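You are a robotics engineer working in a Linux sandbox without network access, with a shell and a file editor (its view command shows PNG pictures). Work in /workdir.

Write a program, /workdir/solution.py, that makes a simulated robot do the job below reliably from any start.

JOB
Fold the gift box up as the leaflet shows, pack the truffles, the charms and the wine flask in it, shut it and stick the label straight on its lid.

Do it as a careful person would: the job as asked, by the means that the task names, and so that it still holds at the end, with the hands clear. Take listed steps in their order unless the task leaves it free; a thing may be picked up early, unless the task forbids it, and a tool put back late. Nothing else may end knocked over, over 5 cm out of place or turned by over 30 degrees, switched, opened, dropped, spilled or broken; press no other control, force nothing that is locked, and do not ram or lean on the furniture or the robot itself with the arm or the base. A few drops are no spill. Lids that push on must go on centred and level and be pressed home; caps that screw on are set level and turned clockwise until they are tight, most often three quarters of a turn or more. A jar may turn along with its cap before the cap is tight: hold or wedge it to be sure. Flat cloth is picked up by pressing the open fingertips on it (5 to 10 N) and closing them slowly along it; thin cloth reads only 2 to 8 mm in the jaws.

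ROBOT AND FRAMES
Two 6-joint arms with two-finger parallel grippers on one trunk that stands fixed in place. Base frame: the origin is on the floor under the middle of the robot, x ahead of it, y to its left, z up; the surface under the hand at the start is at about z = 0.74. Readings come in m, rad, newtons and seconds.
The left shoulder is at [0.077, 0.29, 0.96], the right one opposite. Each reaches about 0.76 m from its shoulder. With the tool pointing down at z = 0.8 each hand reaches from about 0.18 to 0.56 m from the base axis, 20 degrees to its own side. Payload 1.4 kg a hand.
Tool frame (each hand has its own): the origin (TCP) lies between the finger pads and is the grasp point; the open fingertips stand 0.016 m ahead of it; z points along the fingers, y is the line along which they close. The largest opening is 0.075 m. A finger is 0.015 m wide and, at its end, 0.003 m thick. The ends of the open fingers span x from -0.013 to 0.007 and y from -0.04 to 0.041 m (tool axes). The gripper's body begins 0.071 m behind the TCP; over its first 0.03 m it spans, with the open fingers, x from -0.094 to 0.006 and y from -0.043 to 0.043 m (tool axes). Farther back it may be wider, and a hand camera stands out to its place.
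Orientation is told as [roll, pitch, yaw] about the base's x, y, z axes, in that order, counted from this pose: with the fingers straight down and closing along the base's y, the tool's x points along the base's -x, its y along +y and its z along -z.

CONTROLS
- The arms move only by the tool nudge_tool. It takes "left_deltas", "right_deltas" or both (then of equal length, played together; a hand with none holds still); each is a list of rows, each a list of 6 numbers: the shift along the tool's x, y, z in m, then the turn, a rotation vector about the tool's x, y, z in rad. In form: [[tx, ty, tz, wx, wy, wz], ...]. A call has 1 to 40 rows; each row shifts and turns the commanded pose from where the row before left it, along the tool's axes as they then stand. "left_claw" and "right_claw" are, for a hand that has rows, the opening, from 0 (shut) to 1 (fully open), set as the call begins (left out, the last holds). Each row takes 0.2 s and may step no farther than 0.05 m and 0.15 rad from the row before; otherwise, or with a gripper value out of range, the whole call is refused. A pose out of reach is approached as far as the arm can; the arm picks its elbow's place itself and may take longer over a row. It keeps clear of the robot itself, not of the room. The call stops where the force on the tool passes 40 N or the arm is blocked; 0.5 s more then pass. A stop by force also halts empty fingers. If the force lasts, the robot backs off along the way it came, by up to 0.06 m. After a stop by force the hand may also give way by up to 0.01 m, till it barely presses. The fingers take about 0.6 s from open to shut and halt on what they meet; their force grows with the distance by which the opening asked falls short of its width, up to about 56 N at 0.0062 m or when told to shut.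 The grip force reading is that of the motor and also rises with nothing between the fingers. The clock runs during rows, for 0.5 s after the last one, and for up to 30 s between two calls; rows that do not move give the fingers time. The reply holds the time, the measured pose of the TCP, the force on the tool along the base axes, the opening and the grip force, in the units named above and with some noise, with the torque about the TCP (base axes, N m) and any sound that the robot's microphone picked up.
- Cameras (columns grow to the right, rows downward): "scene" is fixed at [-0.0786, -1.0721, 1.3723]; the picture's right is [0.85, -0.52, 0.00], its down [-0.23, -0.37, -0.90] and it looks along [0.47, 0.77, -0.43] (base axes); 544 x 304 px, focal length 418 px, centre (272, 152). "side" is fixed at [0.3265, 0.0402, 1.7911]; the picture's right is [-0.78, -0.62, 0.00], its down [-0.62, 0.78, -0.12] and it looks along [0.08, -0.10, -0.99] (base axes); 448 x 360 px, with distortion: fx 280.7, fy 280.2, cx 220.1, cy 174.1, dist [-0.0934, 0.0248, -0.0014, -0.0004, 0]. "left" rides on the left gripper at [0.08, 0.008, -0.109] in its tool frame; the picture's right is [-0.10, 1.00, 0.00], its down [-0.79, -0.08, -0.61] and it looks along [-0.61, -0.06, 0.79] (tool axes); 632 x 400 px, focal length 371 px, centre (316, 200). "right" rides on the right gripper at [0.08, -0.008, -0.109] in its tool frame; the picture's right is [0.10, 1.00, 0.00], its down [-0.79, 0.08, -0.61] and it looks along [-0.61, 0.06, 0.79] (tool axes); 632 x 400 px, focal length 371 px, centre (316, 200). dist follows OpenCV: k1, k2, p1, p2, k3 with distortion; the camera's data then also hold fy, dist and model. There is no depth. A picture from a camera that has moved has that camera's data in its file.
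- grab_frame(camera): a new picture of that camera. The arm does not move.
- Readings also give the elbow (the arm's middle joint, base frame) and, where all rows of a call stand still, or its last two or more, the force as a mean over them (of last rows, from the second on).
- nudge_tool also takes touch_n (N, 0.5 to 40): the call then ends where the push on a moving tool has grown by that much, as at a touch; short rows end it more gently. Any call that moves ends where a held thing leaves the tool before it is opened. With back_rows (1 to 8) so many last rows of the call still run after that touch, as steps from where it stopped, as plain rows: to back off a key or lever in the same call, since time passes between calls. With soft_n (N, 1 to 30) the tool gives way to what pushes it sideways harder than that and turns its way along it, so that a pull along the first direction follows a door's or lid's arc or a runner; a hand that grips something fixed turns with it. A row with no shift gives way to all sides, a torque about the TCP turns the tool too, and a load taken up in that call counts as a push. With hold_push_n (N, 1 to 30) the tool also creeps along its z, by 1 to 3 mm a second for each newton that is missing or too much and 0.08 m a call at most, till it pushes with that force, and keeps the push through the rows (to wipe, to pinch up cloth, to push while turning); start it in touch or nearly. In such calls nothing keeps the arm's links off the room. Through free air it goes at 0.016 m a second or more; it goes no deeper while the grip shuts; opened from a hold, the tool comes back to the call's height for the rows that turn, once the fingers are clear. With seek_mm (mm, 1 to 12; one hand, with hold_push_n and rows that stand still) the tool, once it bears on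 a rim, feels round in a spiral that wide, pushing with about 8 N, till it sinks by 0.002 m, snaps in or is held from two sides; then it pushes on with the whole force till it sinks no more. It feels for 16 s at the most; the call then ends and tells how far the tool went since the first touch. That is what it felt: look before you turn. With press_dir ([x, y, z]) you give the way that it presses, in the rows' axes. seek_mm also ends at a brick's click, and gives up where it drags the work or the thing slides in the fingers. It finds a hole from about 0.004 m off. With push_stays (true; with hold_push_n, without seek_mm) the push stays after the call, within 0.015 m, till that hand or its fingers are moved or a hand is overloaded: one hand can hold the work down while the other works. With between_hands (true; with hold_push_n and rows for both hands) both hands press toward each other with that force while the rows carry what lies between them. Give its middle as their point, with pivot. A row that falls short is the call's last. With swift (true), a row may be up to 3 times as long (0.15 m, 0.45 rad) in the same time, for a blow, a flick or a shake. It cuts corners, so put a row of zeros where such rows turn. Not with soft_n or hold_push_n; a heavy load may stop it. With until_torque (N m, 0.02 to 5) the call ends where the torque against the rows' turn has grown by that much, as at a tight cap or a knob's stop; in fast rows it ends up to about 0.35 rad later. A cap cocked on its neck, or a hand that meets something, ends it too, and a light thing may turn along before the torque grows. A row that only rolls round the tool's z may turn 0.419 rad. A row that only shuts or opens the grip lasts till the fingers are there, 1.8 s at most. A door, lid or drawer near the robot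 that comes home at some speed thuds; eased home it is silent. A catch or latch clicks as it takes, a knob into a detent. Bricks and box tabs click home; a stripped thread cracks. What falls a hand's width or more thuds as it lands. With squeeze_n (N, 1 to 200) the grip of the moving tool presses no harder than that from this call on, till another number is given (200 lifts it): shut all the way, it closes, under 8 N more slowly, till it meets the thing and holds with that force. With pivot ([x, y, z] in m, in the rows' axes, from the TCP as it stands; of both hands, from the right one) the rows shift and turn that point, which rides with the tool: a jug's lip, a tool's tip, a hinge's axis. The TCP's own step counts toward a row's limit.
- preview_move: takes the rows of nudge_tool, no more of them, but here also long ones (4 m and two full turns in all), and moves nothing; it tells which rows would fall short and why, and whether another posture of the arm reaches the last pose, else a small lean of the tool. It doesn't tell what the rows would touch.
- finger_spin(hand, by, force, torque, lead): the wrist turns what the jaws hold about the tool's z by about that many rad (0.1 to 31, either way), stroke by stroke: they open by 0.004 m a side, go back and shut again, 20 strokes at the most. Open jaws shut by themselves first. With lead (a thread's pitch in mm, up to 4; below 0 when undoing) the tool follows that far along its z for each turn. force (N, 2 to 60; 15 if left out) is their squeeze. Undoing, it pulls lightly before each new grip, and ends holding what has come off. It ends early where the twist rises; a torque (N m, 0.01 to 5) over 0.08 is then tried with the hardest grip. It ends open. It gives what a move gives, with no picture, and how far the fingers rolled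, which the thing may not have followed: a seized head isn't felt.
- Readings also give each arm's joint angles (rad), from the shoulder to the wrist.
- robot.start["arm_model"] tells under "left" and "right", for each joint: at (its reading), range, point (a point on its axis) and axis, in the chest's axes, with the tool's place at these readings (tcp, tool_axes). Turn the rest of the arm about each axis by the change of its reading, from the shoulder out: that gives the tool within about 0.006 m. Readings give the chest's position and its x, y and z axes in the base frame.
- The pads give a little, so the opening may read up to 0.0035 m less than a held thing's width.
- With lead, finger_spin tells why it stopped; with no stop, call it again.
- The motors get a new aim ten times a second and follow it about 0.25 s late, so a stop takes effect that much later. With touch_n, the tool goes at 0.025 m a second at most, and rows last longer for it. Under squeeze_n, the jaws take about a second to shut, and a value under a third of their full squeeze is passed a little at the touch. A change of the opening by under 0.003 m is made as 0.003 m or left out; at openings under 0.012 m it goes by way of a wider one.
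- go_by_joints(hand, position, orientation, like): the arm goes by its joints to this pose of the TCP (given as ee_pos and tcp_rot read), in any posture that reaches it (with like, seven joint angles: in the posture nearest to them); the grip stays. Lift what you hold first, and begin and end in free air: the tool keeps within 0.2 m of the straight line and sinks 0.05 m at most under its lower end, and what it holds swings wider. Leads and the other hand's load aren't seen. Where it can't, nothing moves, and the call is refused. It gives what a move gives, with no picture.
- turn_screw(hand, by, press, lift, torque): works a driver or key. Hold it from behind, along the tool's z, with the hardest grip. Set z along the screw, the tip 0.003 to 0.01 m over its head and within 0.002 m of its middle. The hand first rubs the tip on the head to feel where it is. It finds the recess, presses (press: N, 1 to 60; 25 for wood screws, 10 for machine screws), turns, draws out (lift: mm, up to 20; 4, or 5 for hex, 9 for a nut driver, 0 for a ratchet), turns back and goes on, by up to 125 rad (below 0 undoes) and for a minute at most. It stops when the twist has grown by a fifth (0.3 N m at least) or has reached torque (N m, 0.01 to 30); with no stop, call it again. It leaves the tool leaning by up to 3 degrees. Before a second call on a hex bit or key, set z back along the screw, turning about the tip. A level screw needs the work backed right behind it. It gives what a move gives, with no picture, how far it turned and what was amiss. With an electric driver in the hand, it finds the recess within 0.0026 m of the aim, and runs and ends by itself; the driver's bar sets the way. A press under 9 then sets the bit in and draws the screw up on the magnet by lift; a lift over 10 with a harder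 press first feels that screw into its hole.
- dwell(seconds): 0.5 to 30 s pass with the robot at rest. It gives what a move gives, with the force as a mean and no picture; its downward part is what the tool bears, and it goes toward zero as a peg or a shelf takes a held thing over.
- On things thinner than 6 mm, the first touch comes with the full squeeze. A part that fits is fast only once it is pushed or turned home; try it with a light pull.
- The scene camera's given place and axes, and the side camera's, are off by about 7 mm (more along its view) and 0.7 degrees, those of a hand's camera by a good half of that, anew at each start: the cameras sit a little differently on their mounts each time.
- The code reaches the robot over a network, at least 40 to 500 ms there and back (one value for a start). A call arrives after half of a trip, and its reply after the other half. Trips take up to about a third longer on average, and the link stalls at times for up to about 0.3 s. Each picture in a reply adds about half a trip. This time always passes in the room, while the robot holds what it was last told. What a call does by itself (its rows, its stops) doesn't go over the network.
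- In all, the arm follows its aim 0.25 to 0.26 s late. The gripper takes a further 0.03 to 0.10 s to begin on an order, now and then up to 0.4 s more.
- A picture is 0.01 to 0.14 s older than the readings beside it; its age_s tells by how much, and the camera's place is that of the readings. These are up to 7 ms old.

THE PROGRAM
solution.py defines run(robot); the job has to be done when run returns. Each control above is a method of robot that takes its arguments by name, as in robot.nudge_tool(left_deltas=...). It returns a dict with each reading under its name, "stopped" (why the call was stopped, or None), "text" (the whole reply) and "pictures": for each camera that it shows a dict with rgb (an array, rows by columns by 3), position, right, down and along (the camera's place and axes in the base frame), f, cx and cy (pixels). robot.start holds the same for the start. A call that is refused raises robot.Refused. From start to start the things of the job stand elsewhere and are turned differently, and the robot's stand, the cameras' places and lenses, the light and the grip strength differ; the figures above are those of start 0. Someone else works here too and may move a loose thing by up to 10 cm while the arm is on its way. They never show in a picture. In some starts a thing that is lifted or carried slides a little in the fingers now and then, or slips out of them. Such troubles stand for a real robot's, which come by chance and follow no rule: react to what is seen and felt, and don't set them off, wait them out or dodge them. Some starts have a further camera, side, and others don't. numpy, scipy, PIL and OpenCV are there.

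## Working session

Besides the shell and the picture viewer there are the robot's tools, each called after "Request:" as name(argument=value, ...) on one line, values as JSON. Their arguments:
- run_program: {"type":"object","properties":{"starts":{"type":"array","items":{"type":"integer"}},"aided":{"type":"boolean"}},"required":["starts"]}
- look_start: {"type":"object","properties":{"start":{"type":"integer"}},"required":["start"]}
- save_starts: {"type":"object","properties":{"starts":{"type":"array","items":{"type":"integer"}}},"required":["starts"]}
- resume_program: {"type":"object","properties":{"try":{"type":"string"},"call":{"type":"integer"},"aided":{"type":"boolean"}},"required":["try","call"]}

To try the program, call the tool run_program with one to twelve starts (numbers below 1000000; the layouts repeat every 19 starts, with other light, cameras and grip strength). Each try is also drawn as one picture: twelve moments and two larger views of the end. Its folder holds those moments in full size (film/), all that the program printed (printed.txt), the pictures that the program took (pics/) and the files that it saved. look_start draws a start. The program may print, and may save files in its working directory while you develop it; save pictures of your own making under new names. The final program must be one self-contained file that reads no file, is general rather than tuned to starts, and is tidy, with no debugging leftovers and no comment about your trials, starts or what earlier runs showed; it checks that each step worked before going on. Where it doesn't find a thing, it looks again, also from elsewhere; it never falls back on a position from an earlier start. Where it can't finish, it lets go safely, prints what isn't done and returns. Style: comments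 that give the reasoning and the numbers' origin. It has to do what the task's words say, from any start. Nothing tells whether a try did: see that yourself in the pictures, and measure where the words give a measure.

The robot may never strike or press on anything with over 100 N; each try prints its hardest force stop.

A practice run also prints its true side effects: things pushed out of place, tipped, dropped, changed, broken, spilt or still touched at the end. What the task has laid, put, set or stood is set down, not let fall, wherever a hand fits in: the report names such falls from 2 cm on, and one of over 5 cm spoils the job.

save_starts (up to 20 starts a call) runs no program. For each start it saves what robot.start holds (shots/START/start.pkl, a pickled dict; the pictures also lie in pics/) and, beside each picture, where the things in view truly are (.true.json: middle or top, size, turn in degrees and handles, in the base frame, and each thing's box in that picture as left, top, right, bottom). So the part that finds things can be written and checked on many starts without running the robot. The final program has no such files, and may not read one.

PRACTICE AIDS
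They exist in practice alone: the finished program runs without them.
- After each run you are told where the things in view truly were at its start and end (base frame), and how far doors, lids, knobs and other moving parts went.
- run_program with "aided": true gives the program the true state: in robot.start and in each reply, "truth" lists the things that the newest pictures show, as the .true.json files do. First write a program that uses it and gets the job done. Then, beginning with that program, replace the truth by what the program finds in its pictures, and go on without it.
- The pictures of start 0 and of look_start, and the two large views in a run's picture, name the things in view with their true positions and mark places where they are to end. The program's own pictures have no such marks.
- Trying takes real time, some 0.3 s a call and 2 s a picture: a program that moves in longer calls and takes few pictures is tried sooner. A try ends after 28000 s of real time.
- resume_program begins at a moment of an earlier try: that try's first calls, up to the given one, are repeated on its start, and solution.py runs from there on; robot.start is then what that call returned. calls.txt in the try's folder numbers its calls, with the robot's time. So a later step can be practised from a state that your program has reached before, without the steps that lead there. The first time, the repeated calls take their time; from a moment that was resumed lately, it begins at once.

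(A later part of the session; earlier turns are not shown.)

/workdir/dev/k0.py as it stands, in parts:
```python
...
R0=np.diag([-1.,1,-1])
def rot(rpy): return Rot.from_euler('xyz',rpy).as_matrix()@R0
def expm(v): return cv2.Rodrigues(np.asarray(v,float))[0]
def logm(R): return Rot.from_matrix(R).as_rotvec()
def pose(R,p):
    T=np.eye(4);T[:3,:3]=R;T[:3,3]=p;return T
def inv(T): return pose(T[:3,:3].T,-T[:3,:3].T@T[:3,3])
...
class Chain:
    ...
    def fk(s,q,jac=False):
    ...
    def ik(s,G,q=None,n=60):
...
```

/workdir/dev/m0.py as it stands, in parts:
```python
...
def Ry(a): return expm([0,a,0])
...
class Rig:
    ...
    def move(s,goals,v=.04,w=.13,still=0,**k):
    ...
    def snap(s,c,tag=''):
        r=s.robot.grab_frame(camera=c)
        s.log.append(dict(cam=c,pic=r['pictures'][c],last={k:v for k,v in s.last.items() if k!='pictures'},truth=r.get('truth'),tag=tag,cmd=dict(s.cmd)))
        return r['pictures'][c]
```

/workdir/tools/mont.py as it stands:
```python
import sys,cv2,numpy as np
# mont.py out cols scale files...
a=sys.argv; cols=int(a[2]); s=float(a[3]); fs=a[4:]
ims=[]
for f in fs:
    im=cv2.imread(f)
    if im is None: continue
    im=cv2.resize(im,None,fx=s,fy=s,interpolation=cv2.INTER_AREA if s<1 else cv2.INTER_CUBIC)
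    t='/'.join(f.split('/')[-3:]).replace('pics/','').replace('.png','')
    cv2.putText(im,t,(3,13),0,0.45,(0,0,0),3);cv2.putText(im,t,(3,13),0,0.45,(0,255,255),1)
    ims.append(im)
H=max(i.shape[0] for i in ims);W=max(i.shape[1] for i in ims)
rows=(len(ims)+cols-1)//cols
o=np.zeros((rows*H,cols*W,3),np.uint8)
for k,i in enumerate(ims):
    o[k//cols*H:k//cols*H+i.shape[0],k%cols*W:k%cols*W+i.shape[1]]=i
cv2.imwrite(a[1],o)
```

View /workdir/v/a.png

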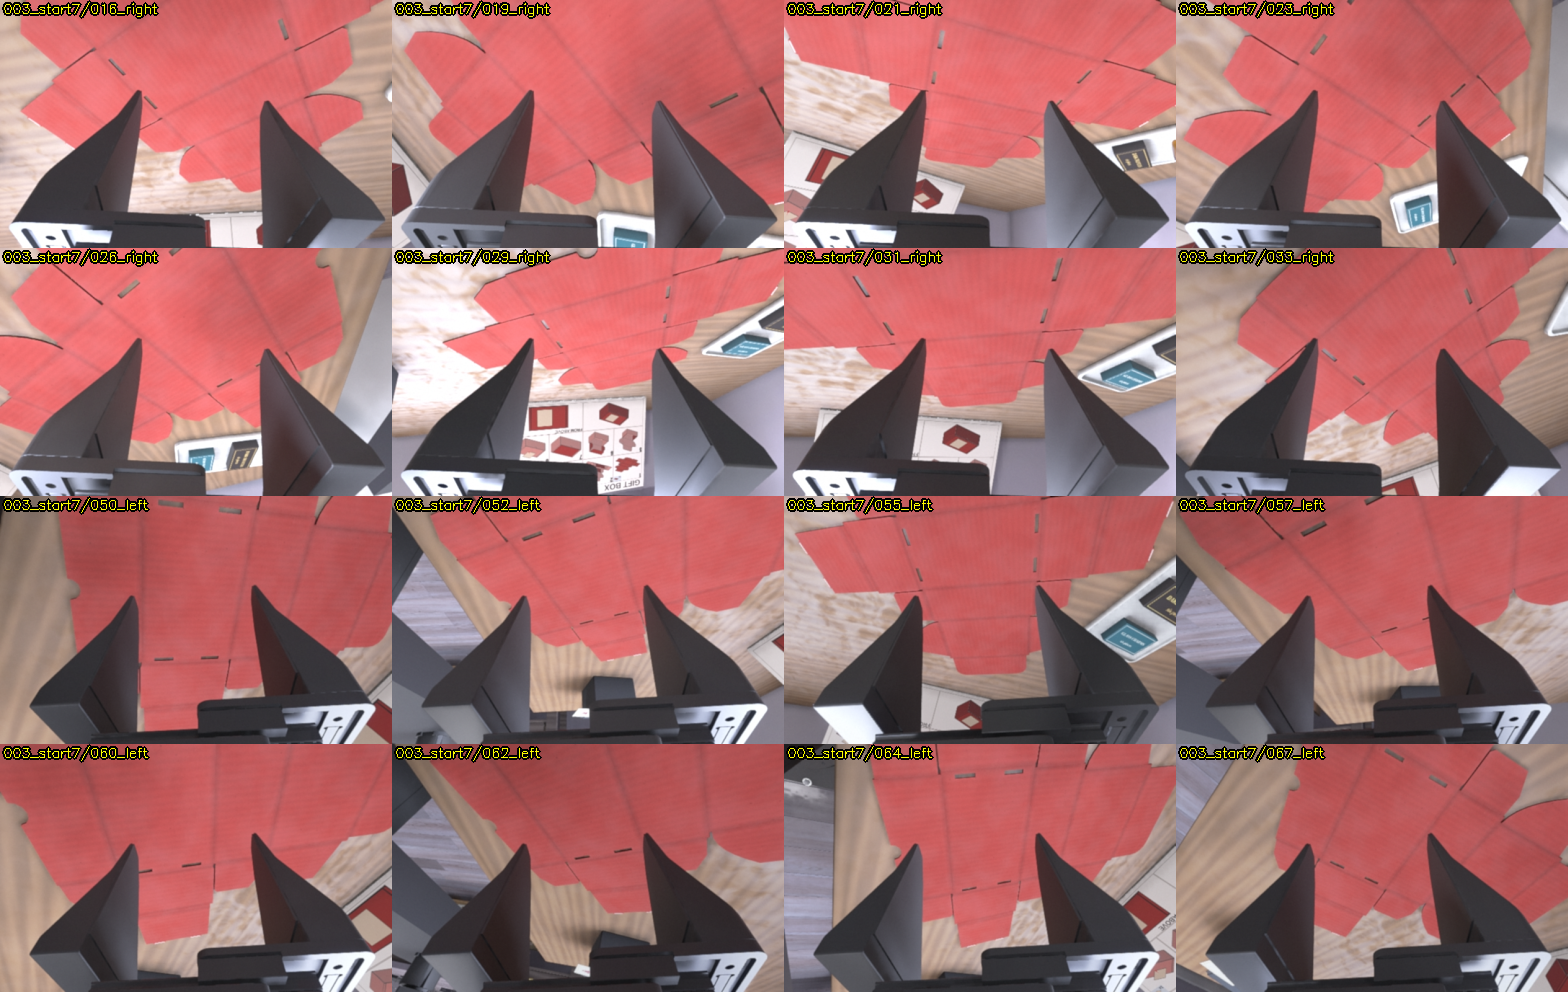

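```bash
cd /workdir; cat > tools/rect.py <<'E'
import sys;sys.path.insert(0,'/workdir/dev')
from k0 import *
def Rz(a): return expm([0,0,a])
def camT(p): return pose(np.array([p['right'],p['down'],p['along']]).T,p['position'])
def boxT(truth):
    T={t['name']:t for t in truth};b=T['gift box'];a=np.radians(b['yaw']+90)
    pts=[(np.array(T[f'gift box left {n}'][k])-T[f'gift box right {n}'][k]) for n in['inner wall','wall top','outer wall','front ear','back ear'] for k in['centre','pivot'] if f'gift box left {n}' in T and f'gift box right {n}' in T]
    if pts: v=np.sum(pts,0);a=np.arctan2(v[1],v[0])-np.pi/2
    return pose(Rz(a),[b['centre'][0],b['centre'][1],.74])
def rect(p,Tc,B,s=2000,z=.002,ext=(-.16,.33,-.27,.27)):
    X,Y=np.meshgrid(np.arange(ext[1],ext[0],-1/s),np.arange(ext[3],ext[2],-1/s),indexing='ij')
    P=np.stack([X,Y,X*0+z,X*0+1],-1)@(inv(Tc)@B).T
    w=np.maximum(P[...,2],1e-3)
    return cv2.remap(p['rgb'],(P[...,0]/w*p['f']+p['cx']-.5).astype('f4'),(P[...,1]/w*p['f']+p['cy']-.5).astype('f4'),cv2.INTER_CUBIC)
E
python3 - <<'E'
import sys;sys.path.insert(0,'tools')
from rect import *
L=pickle.load(open('runs/003_start7/log.pkl','rb'));B=boxT(L['start']['truth'])
o=[]
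for i in(0,1,2,5,13,14,17,20):
    l=L['log'][i];im=rect(l['pic'],camT(l['pic']),B,700)
    for x in(-.0565,.0565,.1275):cv2.line(im,(0,int((.33-x)*700)),(999,int((.33-x)*700)),(0,255,0))
    for y in(-.0934,.0934):cv2.line(im,(int((.27-y)*700),0),(int((.27-y)*700),999),(0,255,0))
    o.append(im)
cv2.imwrite('v/a.png',np.vstack([np.hstack(o[:4]),np.hstack(o[4:])])[...,::-1])
E
```

```text
(no output)
```

View /workdir/v/a.png

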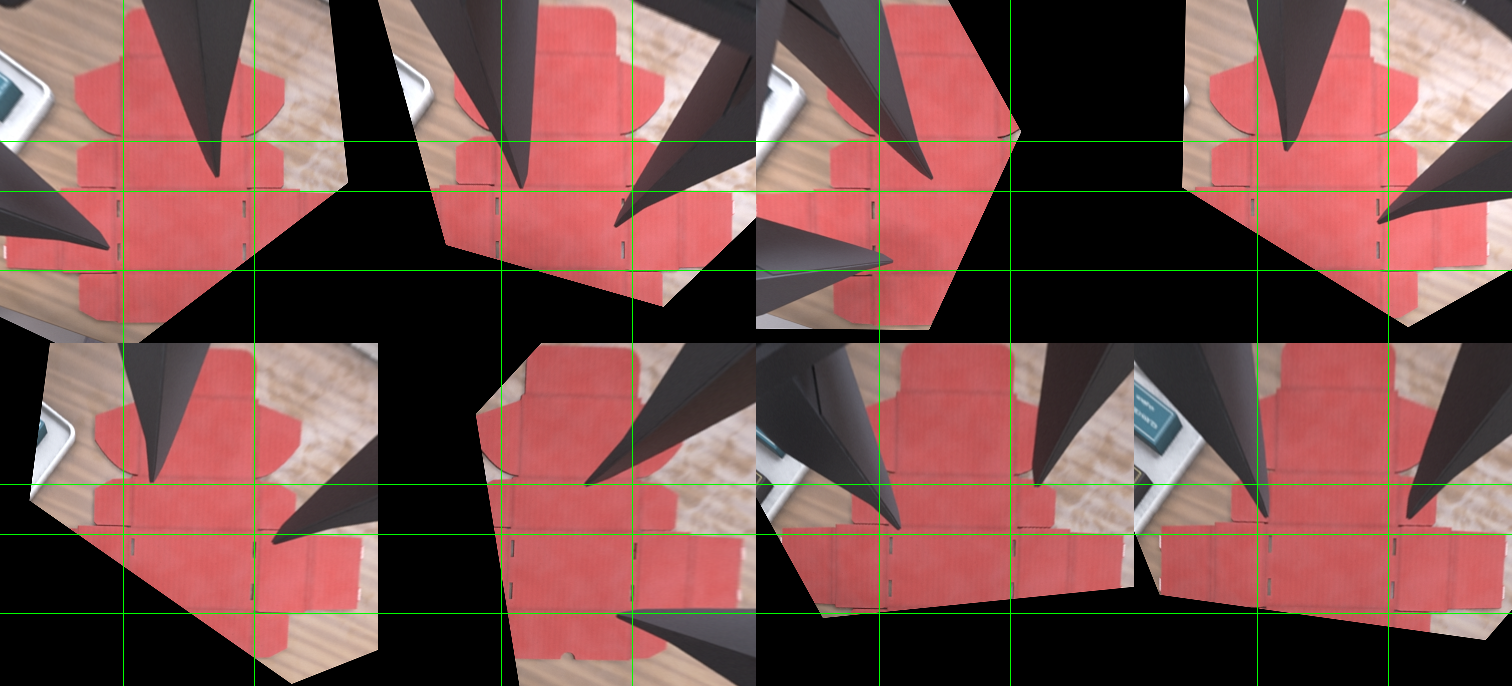

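```bash
cd /workdir; cat > tools/fit0.py <<'E'
from rect import *
from scipy.ndimage import map_coordinates
def redness(rgb):
    f=cv2.GaussianBlur(rgb.astype('f4'),(0,0),.7);return (f[...,0]+f[...,2]-2*f[...,1])/(f.sum(2)+30)
def samples(half,step=.004,z=.0008):
    half=np.array(half)/1000;poly=np.vstack([half,(half*[1,-1])[::-1]])
    P=[];N=[]
    for a,b in zip(poly,np.roll(poly,-1,0)):
        L=np.linalg.norm(b-a)
        if L<.006: continue
        t=(b-a)/L
        for u in np.linspace(.002,L-.002,max(1,int(L/step))): P.append(np.r_[a+t*u,z]);N.append([-t[1],t[0],0])
    return np.array(P),np.array(N)
def proj(p,C): return C[:,:2]/np.maximum(C[:,2:],1e-3)*p['f']+[p['cx']-.5,p['cy']-.5]
def track(p,M,P,N,mask,ranges=(30,20,12,8,5,3,3)):
    red=redness(p['rgb'])
    for r in ranges:
        C=P@M[:3,:3].T+M[:3,3];uv=proj(p,C)
        t=proj(p,C+1e-3*np.cross([0,0,1],N)@M[:3,:3].T)-uv;n=np.c_[t[:,1],-t[:,0]];n/=np.linalg.norm(n,axis=1)[:,None]
        n*=np.sign(((proj(p,C+1e-3*N@M[:3,:3].T)-uv)*n).sum(1))[:,None]
        s=np.arange(-r-2,r+2.1,.5);S=uv[:,None]+s[None,:,None]*n[:,None]
        v=map_coordinates(red,[S[...,1],S[...,0]],order=1,cval=np.nan);m=map_coordinates(mask,[S[...,1],S[...,0]],order=0,cval=1)
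        v[m>0]=np.nan
        g=np.nan_to_num(v[:,:-4]-v[:,4:]);k=g[:,1:-1].argmax(1)+1;i=np.arange(len(k))
        a,b,c=g[i,k-1],g[i,k],g[i,k+1];d=s[2:-2][k]+.5*np.clip(.5*(a-c)/np.minimum(a-2*b+c,-1e-6),-1,1)
        ok=(b>.04)&(C[:,2]>.03)
        tgt=uv+d[:,None]*n
        for it in range(4):
            C=P@M[:3,:3].T+M[:3,3];e=((tgt-proj(p,C))*n).sum(1)
            gC=np.c_[n*p['f']/C[:,2:],-(n*C[:,:2]).sum(1)*p['f']/C[:,2]**2]
            Jm=np.c_[gC,np.cross(C,gC)];w=ok/(1+(e/(r/4))**2)
            x=np.linalg.solve(Jm.T@(Jm*w[:,None])+np.diag([1e3]*3+[1e2]*3),Jm.T@(w*e))
            M=pose(expm(x[3:]),x[:3])@M
    return M,e,ok
def fmask(log,cam):
    a=np.array([redness(l['pic']['rgb']) for l in log if l['cam']==cam]);b=np.array([l['pic']['rgb'][...,0] for l in log if l['cam']==cam])
    m=((np.percentile(b,80,axis=0)<125)).astype('u1');m[335:]=1
    return cv2.dilate(cv2.morphologyEx(m,cv2.MORPH_CLOSE,np.ones((25,25))),np.ones((9,9)))
E
cat > tools/mos.py <<'E'
from fit0 import *
import json
half=json.load(open('tools/half.json'))
P,N=samples(half);st=[];out={}
for s in(0,7):
    L=pickle.load(open(f'runs/003_start{s}/log.pkl','rb'));B=boxT(L['start']['truth']);fm={c:fmask(L['log'],c) for c in('left','right')};out[s]=[]
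    for l in L['log'][:26]:
        p=l['pic'];M,e,ok=track(p,inv(camT(p))@B,P,N,fm[l['cam']])
        r=np.median(abs(e[ok]));print('%d:%.2f'%(ok.sum(),r),end=' ');out[s].append((l,B@inv(M),r,ok.sum()))
        if r<1.2:
            im=rect(p,B@inv(M),B,3000,z=.001,ext=(-.14,.31,-.25,.25)).astype('f4')
            v=rect(dict(p,rgb=(fm[l['cam']]==0).astype('f4')),B@inv(M),B,3000,ext=(-.14,.31,-.25,.25))>.99
            im[~v]=np.nan;st.append(im[:,:750].astype('f2'));st.append(im[:,::-1][:,:750].astype('f2'))
pickle.dump(out,open('v/fits.pkl','wb'))
m=np.vstack([np.nanmedian(np.array([s[i:i+150] for s in st]).astype('f4'),0) for i in range(0,1351,150)])
im=np.nan_to_num(m).clip(0,255).astype('u1')[...,::-1].copy();cv2.imwrite('v/mos.png',im)
for x in range(-140,310,10):
    cv2.line(im,(0,(310-x)*3),(8,(310-x)*3),(0,0,0));cv2.putText(im,str(x),(10,(310-x)*3+4),0,.35,(0,0,0))
for y in range(0,250,10):
    cv2.line(im,((250-y)*3,0),((250-y)*3,8),(0,0,0));cv2.putText(im,str(y),((250-y)*3-10,20),0,.33,(0,0,0))
for x,y in half: cv2.circle(im,(int((250-y)*3),int((310-x)*3)),2,(255,0,0),-1)
cv2.imwrite('v/a.png',im)
E
echo '[[-128,12],[-128,90],[-126,91],[-126,122],[-113,140],[-60,140],[-56,141],[-56,165],[-54,166],[-54,240],[54,240],[54,166],[56,165],[56,141],[60,140],[113,140],[126,122],[126,105],[135,105],[150,127],[175,144],[208,144],[232,84],[237,78],[290,78],[300,68]]' > tools/half.json; cd tools; ln -s ../runs ../v . 2>/dev/null; cd ..; PYTHONPATH=tools python3 -W ignore tools/mos.py
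```

```text
Traceback (most recent call last):
  File "/workdir/tools/mos.py", line 1, in <module>
    from fit0 import *
  File "/workdir/tools/fit0.py", line 1, in <module>
    from rect import *
  File "/workdir/tools/rect.py", line 2, in <module>
    from k0 import *
  File "/workdir/dev/k0.py", line 1, in <module>
    import numpy as np, cv2, pickle
ModuleNotFoundError: No module named 'cv2'
```

View /workdir/v/a.png

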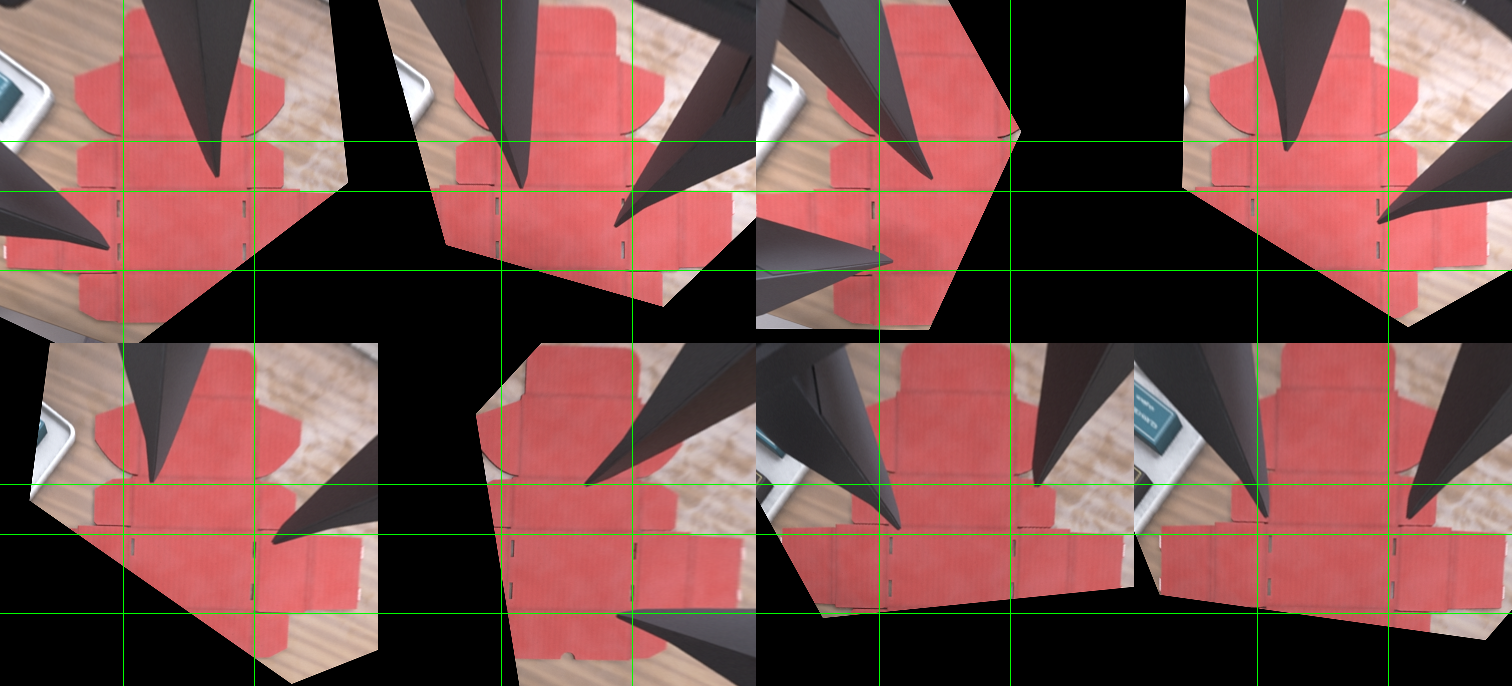

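```bash
cd /workdir; rm tools/runs tools/v; python3 -W ignore tools/mos.py
```

```text
216:0.77 113:0.47 223:0.81 153:0.56 215:0.40 210:0.76 61:0.37 221:0.55 211:0.69 156:0.68 106:0.58 180:0.49 247:0.56 265:0.50 212:0.48 182:0.50 197:0.80 270:0.44 278:0.47 254:0.48 149:0.71 204:0.67 192:0.64 196:0.59 252:0.62 179:0.62 238:0.61 166:0.86 120:0.55 229:0.76 151:0.69 208:0.64 137:0.79 233:0.42 201:0.78 175:0.79 313:0.39 159:0.47 213:0.67 237:0.77 225:0.55 215:0.69 225:0.61 195:0.86 87:0.30 187:0.57 240:0.66 137:0.49 138:0.49 134:0.44 203:0.39 173:0.49 
```

View /workdir/v/a.png

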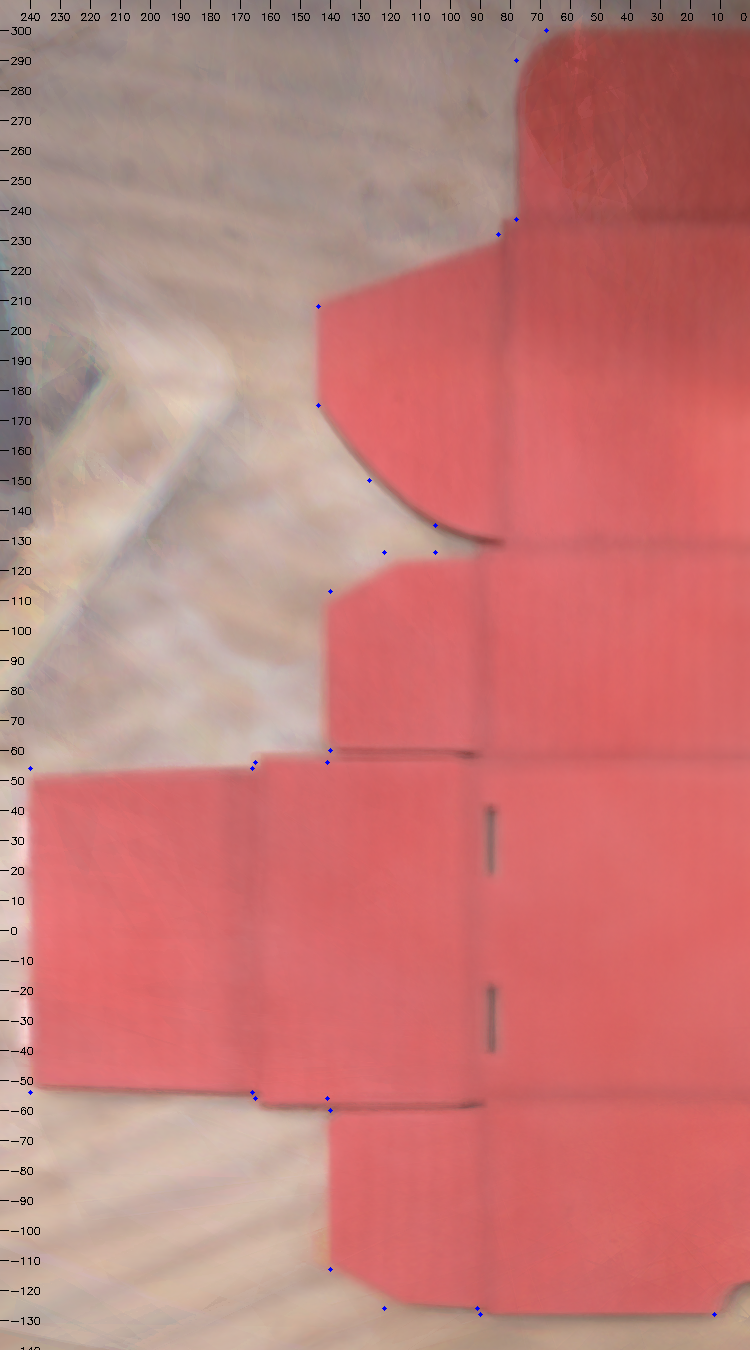

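```bash
cd /workdir; echo '[[-127.5,12],[-127.5,89],[-125.5,90],[-123.5,117],[-110,140.5],[-60,140.5],[-58,141],[-58,163],[-55,165],[-51.5,239.5],[51.5,239.5],[55,165],[58,163],[58,141],[60,140.5],[110,140.5],[123.5,117],[125,97],[130.5,92],[135,103],[142,114],[151,125],[162,135],[175,144],[208,144],[230,83],[233,80],[237,77],[278,77],[289,74],[297,66],[300,55]]' > tools/half.json; python3 -W ignore tools/mos.py; python3 - <<'E'
import cv2,numpy as np
m=cv2.imread('v/mos.png').astype(float)
def mins(v,f):
    v=cv2.GaussianBlur(v[None],(0,0),2)[0]-cv2.GaussianBlur(v[None],(0,0),12)[0]
    return [round(f(i),1) for i in range(8,len(v)-8) if v[i]==v[i-8:i+9].min() and v[i]<-.8]
print('X creases',mins(m[:,600:700,2].mean(1),lambda i:310-i/3))
for a,b in((-15,15),(20,40),(-120,-70),(70,120),(150,210)): print('Y creases',a,mins(m[(310-b)*3:(310-a)*3,:,2].mean(0),lambda i:250-i/3))
E
cat > tools/kin.py <<'E'
from rect import *
from scipy.optimize import least_squares
np.set_printoptions(precision=2,suppress=True,linewidth=170)
out=pickle.load(open('v/fits.pkl','rb'))
for s in out:
  L=pickle.load(open(f'runs/003_start{s}/log.pkl','rb'));B=boxT(L['start']['truth'])
  for h in('right','left'):
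    c=Chain(L['start']['arm_model'][h]);D=[]
    for l,Tc,r,n in out[s]:
        if l['cam']==h and n>120:
            q=np.array(l['last'][h+'_joint angles'])[J];Tr=pose(rot(l['last'][h+'_tcp_rot']),l['last'][h+'_ee_pos'])
            X=inv(Tr)@camT(l['pic']);D.append((q,Tr,X,Tc))
    print(s,h,'mount',D[0][2][:3,3]*1e3)
    for q,Tr,X,Tc in D[:7]:
        T=Tc@inv(X);print('  ',q,'dp',(T[:3,3]-Tr[:3,3])*1e3,'dr base',np.degrees(logm(T[:3,:3]@Tr[:3,:3].T)),'tool',np.degrees(logm(Tr[:3,:3].T@T[:3,:3])))
    def res(x,f=0):
        o=[]
        for q,Tr,X,Tc in D:
            T=c.fk(q+x[:6])@inv(c.fk(q))@Tr@X@pose(expm(x[9:12]),x[6:9]);E=inv(Tc)@T
            o.append(np.r_[E[:3,3]*1e3,np.degrees(logm(E[:3,:3]))*4])
        return np.array(o) if f else np.r_[np.ravel(o),x[6:9]/.004,x[9:12]/.007]
    x=least_squares(res,np.zeros(12)).x;print('  offs',np.degrees(x[:6]),x[6:9]*1e3,np.degrees(x[9:]),'rms',res(x,1).std(0)/[1,1,1,4,4,4])
E
python3 tools/kin.py
```

```text
215:0.35 112:0.35 223:0.41 152:0.34 213:0.21 202:0.34 61:0.31 213:0.27 220:0.37 144:0.29 101:0.41 172:0.28 245:0.33 257:0.27 223:0.34 182:0.26 198:0.40 266:0.24 277:0.27 253:0.27 148:0.27 198:0.29 190:0.37 192:0.27 247:0.30 179:0.20 235:0.31 165:0.47 129:0.34 225:0.34 141:0.27 211:0.34 137:0.34 222:0.31 207:0.31 183:0.43 312:0.31 151:0.27 218:0.34 234:0.34 222:0.29 209:0.38 231:0.30 187:0.33 88:0.13 188:0.30 229:0.31 143:0.33 134:0.34 132:0.21 202:0.33 185:0.46 X creases [269.3, 237.3, 197.3, 128.0, 57.7, -55.0, -128.7]
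Y creases -15 [238.3, 221.7, 214.0, 183.3, 169.3, 163.3, 148.7, 141.3, 133.7, 126.0, 118.0, 110.7, 93.0, 71.3, 63.7, 56.3, 48.3, 41.0, 33.7]
Y creases 20 [238.3, 227.0, 220.7, 204.3, 197.0, 191.0, 172.3, 164.0, 149.3, 142.0, 134.3, 126.7, 118.3, 110.7, 87.0, 71.7, 33.0, 18.3]
Y creases -120 [145.0, 128.7, 106.3, 89.3, 34.3, 27.0, 19.0, 4.0]
Y creases 70 [232.7, 220.3, 144.7, 130.0, 123.3, 107.0, 88.3, 72.0, 64.0, 56.7, 49.0, 41.3, 34.0, 26.7, 19.3, 4.0]
Y creases 150 [244.7, 230.3, 219.3, 183.3, 172.3, 147.0, 125.7, 109.3, 102.3, 95.0, 81.3, 65.0, 56.7, 49.7, 41.7, 34.3, 27.0, 19.7, 12.0, 3.7]
0 right mount [  80.37   -8.48 -109.39]
   [ 0.54  0.46  1.49  1.11  1.61 -0.35] dp [ 2.45  2.33 -2.99] dr base [-0.68 -0.26 -2.02] tool [0.75 0.49 1.95]
   [ 0.47  0.74  0.94  1.48  1.65 -0.51] dp [ 3.05  3.2  -4.18] dr base [-0.68 -0.38 -1.94] tool [0.6  0.47 1.95]
   [ 0.66  0.62  1.62  0.72  1.66 -0.7 ] dp [-0.01  2.73 -2.94] dr base [-0.6  -0.36 -1.85] tool [0.63 0.84 1.67]
   [0.82 0.85 1.02 1.36 1.93 1.42] dp [ 9.7  -3.02 -5.88] dr base [-0.62 -1.29 -2.54] tool [ 0.69 -1.04  2.63]
   [0.25 0.58 1.23 1.3  1.35 0.4 ] dp [ 6.38 -0.41 -4.56] dr base [-1.22  0.59 -2.18] tool [ 1.17 -0.09  2.29]
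   [0.68 0.69 1.17 1.37 1.83 1.12] dp [ 8.96 -0.45 -6.05] dr base [-1.03 -1.04 -2.56] tool [ 0.99 -0.87  2.63]
   [0.39 0.54 1.59 0.8  1.43 0.18] dp [ 3.54 -1.39 -4.17] dr base [-0.61 -0.   -1.99] tool [ 0.93 -0.19  1.85]
  offs [-0.2   0.66  0.31 -0.68  1.08  2.  ] [1.22 3.68 2.01] [-0.13  0.05  0.01] rms [1.6  1.07 0.95 0.13 0.32 0.23]
0 left mount [  80.75    7.25 -109.85]
   [ 0.4   0.57  1.41  0.95  1.14 -0.45] dp [ 3.94 -4.13 -9.19] dr base [ 2.29 -0.78  0.68] tool [-2.21  1.18 -0.2 ]
   [1.03 1.14 0.52 1.34 1.88 0.14] dp [  7.27   2.08 -10.15] dr base [ 1.36 -1.85  0.23] tool [-2.3  -0.15  0.16]
   [0.96 0.81 1.28 0.84 1.97 0.16] dp [ 6.82 -1.48 -8.07] dr base [ 1.84 -1.86  1.07] tool [-2.8   0.15 -0.31]
   [ 0.7   0.9   0.89  1.23  1.45 -0.63] dp [ 4.27 -4.64 -9.18] dr base [ 2.29 -1.45  0.72] tool [-2.04  1.87 -0.42]
   [ 0.64  0.42  1.63  0.71  1.37 -0.08] dp [ 4.29 -4.6  -9.87] dr base [ 2.19 -1.2   0.87] tool [-2.58  0.56  0.05]
   [0.92 0.35 1.79 0.58 1.7  0.49] dp [  7.72   0.01 -10.66] dr base [ 1.56 -1.46  0.74] tool [-2.11 -0.76  0.25]
   [0.86 0.61 1.29 0.99 1.65 0.12] dp [  5.32  -1.93 -10.29] dr base [ 1.82 -1.7   0.59] tool [-2.56 -0.03  0.05]
  offs [ 0.64  0.5   0.18 -0.5   2.44  0.66] [ 1.06 -1.44  7.77] [0.21 0.18 0.12] rms [2.21 1.71 0.51 0.24 0.24 0.13]
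7 right mount [  79.6    -7.27 -109.66]
   [ 0.83  0.61  1.27  1.19  1.63 -0.07] dp [ 7.77 -6.27 -8.27] dr base [-0.78  0.53 -0.04] tool [ 0.08  0.94 -0.03]
   [0.78 0.71 1.37 0.96 1.63 0.8 ] dp [ 4.44 -7.11 -9.67] dr base [-1.05 -0.12 -0.45] tool [ 1.09 -0.15  0.32]
   [ 0.92  0.79  1.32  0.87  1.7  -0.44] dp [ 8.68 -5.91 -8.27] dr base [-1.38  0.67 -0.21] tool [-0.34  1.51 -0.04]
   [0.54 0.56 1.27 1.22 1.37 0.69] dp [ 2.04 -4.13 -9.26] dr base [-1.    0.33 -0.53] tool [1.   0.05 0.61]
   [0.68 0.59 1.51 0.8  1.49 0.46] dp [  7.41  -5.97 -10.91] dr base [-0.88  0.31 -0.41] tool [0.86 0.44 0.35]
   [0.77 0.77 1.13 1.18 1.62 1.06] dp [ 3.61 -9.07 -9.67] dr base [-0.9  -0.13 -0.68] tool [ 0.87 -0.4   0.6 ]
   [ 0.87  1.14  0.64  1.31  1.78 -0.27] dp [ 8.72 -7.17 -8.09] dr base [-0.83  0.66 -0.07] tool [-0.24  1.02 -0.16]
  offs [-0.23  0.73 -0.83  1.15  0.86 -0.15] [-5.61 -3.88  7.07] [-0.14  0.32  0.38] rms [1.94 1.5  0.84 0.18 0.32 0.17]
7 left mount [  79.19    8.   -109.16]
   [0.54 0.45 1.46 1.11 1.5  0.36] dp [-3.21  6.4  -2.41] dr base [-1.27  1.85  1.1 ] tool [ 1.47  1.45 -1.39]
   [ 0.58  0.15  1.95  0.74  1.52 -0.34] dp [-1.24  4.7  -2.79] dr base [-1.03  2.24  1.08] tool [ 1.99  0.58 -1.71]
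   [0.61 0.26 2.3  0.06 1.49 0.59] dp [-2.06  8.61 -4.16] dr base [-0.68  2.03  0.31] tool [ 0.47  1.72 -1.22]
   [0.56 0.3  1.92 0.59 1.48 0.22] dp [-3.65  6.79 -3.07] dr base [-1.12  1.91  0.48] tool [ 1.47  1.26 -1.17]
   [0.59 0.32 1.66 0.93 1.48 1.1 ] dp [ 0.    3.91 -2.05] dr base [-0.34  2.71  1.58] tool [-1.04  2.07 -2.13]
   [ 0.5   0.31  1.84  0.8   1.38 -0.98] dp [-0.97  2.67 -2.14] dr base [-1.23  2.14  1.32] tool [ 1.79 -0.98 -1.92]
   [0.75 0.4  1.48 1.15 1.65 1.04] dp [-2.76  9.81 -4.75] dr base [-0.75  2.21  1.2 ] tool [-0.09  2.25 -1.34]
  offs [-1.3   0.21  0.48  0.65 -1.97  0.19] [1.87 0.24 0.51] [-0.06  0.06  0.  ] rms [2.3  1.79 1.07 0.13 0.39 0.18]
```

```bash
cd /workdir
cat > dev/e2.py <<'E'
def run(robot):
    g=Rig(robot)
    T={t['name']:t for t in robot.start['truth']}; b=np.array(T['gift box']['centre'])
    park={'left':pose(rot([0,0,0]),[.25,.42,1.0]),'right':pose(rot([0,0,0]),[.25,-.42,1.0])}
    g.move(park)
    for h in('left','right'):
        g.move({h:pose(rot([0,0,0]),[b[0]-.0,b[1],.80])})
        for c in(1,.5,0):
            g.move({h:g.cmd[h]},still=4,**{h+'_claw':c}); g.snap(h,c)
        g.move({h:park[h]})
    # the left camera looks at the right hand
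    GL=pose(Rz(-1.57)@Ry(-.75)@R0,[.34,.10,.93])
    print(g.chain['left'].ik(GL))
    g.move({'left':GL},left_claw=1)
    for yaw,c in((0,1),(0,0),(1.57,0),(1.57,1),(-1.2,1),(.8,.5)):
        g.move({'right':pose(rot([0,0,yaw]),[.34,-.08,.83])},still=4,right_claw=c); g.snap('left',(yaw,c))
    pickle.dump(dict(log=g.log,start=robot.start),open('log.pkl','wb'))
E
cat dev/k0.py dev/m0.py dev/e2.py > solution.py
```

```text
(no output)
```

Request:
run_program(starts=[7], aided=true)

```text
start 7: the program ran to its end; ended at 56 s after 30 calls; force stops 0; side effects: none; picture: runs/004_start7/film.png
truly, at the start (base frame, m): gift box middle [0.383, 0.024, 0.741], turned -70.0 degrees; truffles middle [0.388, 0.352, 0.753], turned 74.0 degrees; gift box inside top [0.387, 0.026, 0.743], turned -70.0 degrees; charms middle [0.47, 0.328, 0.753], turned 74.0 degrees; wine flask middle [0.307, 0.376, 0.755], turned 164.0 degrees; label middle [0.395, -0.358, 0.815], turned -105.0 degrees; gift box left inner wall middle [0.313, 0.218, 0.741], turned to 0.0 degrees (shut 90.0, open 0.0); gift box left wall top middle [0.326, 0.182, 0.741], turned to 0.0 degrees (shut 90.0, open 0.0); gift box left outer wall middle [0.339, 0.146, 0.741], turned to -0.0 degrees (shut 90.0, open 0.0); gift box front wall middle [0.297, -0.007, 0.741], turned to 0.0 degrees (shut 90.0, open 0.0); gift box right front ear middle [0.338, -0.115, 0.741], turned to -0.0 degrees (shut 90.0, open 0.0); gift box left back ear middle [0.429, 0.164, 0.741], turned to 0.0 degrees (shut 90.0, open 0.0); gift box left front ear middle [0.259, 0.101, 0.741], turned to -0.0 degrees (shut 90.0, open 0.0); gift tray middle [0.388, 0.352, 0.746], turned 74.0 degrees; gift box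 right outer wall middle [0.428, -0.097, 0.741], turned to -0.0 degrees (shut 90.0, open 0.0); gift box left lid wing middle [0.517, 0.189, 0.741], turned to 0.0 degrees (shut 90.0, open 0.0)
truly, at the end (base frame, m): gift box middle [0.383, 0.024, 0.741], turned -70.0 degrees; truffles middle [0.388, 0.352, 0.753], turned 74.0 degrees; gift box inside top [0.387, 0.026, 0.743], turned -70.0 degrees; charms middle [0.47, 0.328, 0.753], turned 74.0 degrees; wine flask middle [0.307, 0.376, 0.755], turned 164.0 degrees; label middle [0.395, -0.358, 0.815], turned -105.0 degrees; gift box right front ear middle [0.338, -0.115, 0.741], turned to -0.0 degrees (shut 90.0, open 0.0); gift box right outer wall middle [0.428, -0.097, 0.741], turned to -0.0 degrees (shut 90.0, open 0.0); gift box front wall middle [0.297, -0.007, 0.741], turned to 0.0 degrees (shut 90.0, open 0.0); gift box right wall top middle [0.441, -0.133, 0.741], turned to 0.0 degrees (shut 90.0, open 0.0); gift box right inner wall middle [0.454, -0.169, 0.741], turned to 0.0 degrees (shut 90.0, open 0.0); gift box right back ear middle [0.508, -0.053, 0.741], turned to 0.0 degrees (shut 90.0, open 0.0); gift box left outer wall middle [0.339, 0.146, 0.741], turned to -0.0 degrees (shut 90.0, open 0.0); gift box left front ear middle [0.259, 0.101, 0.741], turned to -0.0 degrees (shut 90.0, open 0.0); gift box left wall top middle [0.326, 0.182, 0.741], turned to 0.0 degrees (shut 90.0, open 0.0); gift box back wall middle [0.47, 0.056, 0.741], turned to -0.0 degrees (shut 90.0, open 0.0)
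truly, parts that move: gift box left inner wall turns from 90 (shut) to 0 (open) degrees: 0 at the start, 0 to 0 on the way, 0 at the end; gift box left wall top turns from 90 (shut) to 0 (open) degrees: 0 at the start, 0 to 0 on the way, 0 at the end; gift box left outer wall turns from 90 (shut) to 0 (open) degrees: -0 at the start, -0 to -0 on the way, -0 at the end; gift box front wall turns from 90 (shut) to 0 (open) degrees: 0 at the start, 0 to 0 on the way, 0 at the end; gift box right front ear turns from 90 (shut) to 0 (open) degrees: -0 at the start, -0 to -0 on the way, -0 at the end; gift box left back ear turns from 90 (shut) to 0 (open) degrees: 0 at the start, 0 to 0 on the way, 0 at the end; gift box left front ear turns from 90 (shut) to 0 (open) degrees: -0 at the start, -0 to -0 on the way, -0 at the end; gift box right outer wall turns from 90 (shut) to 0 (open) degrees: -0 at the start, -0 to -0 on the way, -0 at the end
(array([ 0.40161348,  0.06480178,  2.03664334,  0.69019321,  0.89286473,
       -1.04389605]), np.float64(1.9528264057269446e-06))
```

```bash
cd /workdir; python3 tools/mont.py v/a.png 3 0.85 $(ls runs/004_start7/pics/0[0-9][0-9]_left.png | tail -9) 
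```

```text
(no output)
```

View /workdir/v/a.png

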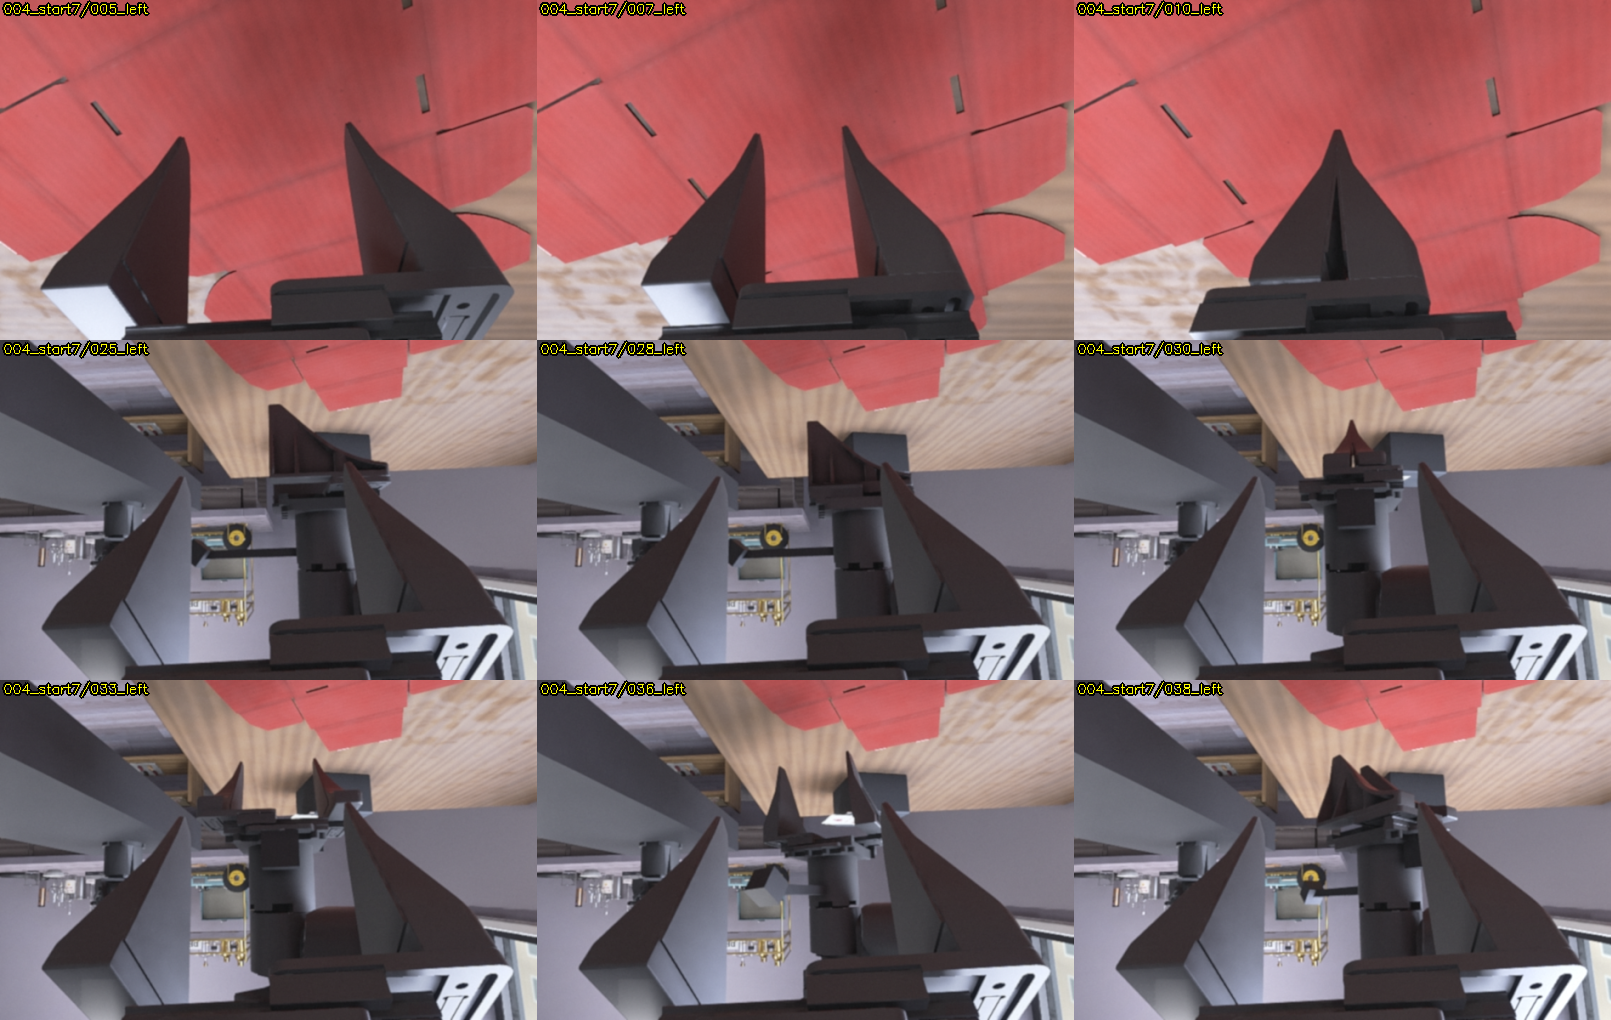

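```bash
cd /workdir; python3 - <<'E'
import sys;sys.path.insert(0,'tools')
from rect import *
L=pickle.load(open('runs/004_start7/log.pkl','rb'))['log']
def view(l,plane,off,s=4000):
    T=pose(rot(l['last']['right_tcp_rot']),l['last']['right_ee_pos']);p=l['pic']
    U,Z=np.meshgrid(np.arange(-.11,.11,1/s),np.arange(-.16,.035,1/s))
    P=np.stack([U,U*0+off,Z,U*0+1] if plane=='xz' else [U*0+off,U,Z,U*0+1],-1)@(inv(camT(p))@T).T
    im=cv2.remap(p['rgb'],(P[...,0]/P[...,2]*p['f']+p['cx']-.5).astype('f4'),(P[...,1]/P[...,2]*p['f']+p['cy']-.5).astype('f4'),cv2.INTER_CUBIC)
    im=(255*(im/255)**.55).astype('u1')
    for u in range(-100,101,20): cv2.line(im,((u+110)*4,0),((u+110)*4,999),(0,160,0));cv2.putText(im,str(u),((u+110)*4,12),0,.4,(255,255,0))
    for z in range(-140,31,20): cv2.line(im,(0,(z+160)*4),(999,(z+160)*4),(0,160,0));cv2.putText(im,str(z),(0,(z+160)*4),0,.4,(255,255,0))
    return im
cv2.imwrite('v/a.png',np.hstack([view(L[7],'xz',0),view(L[8],'yz',0)])[...,::-1])
E
```

```text
(no output)
```

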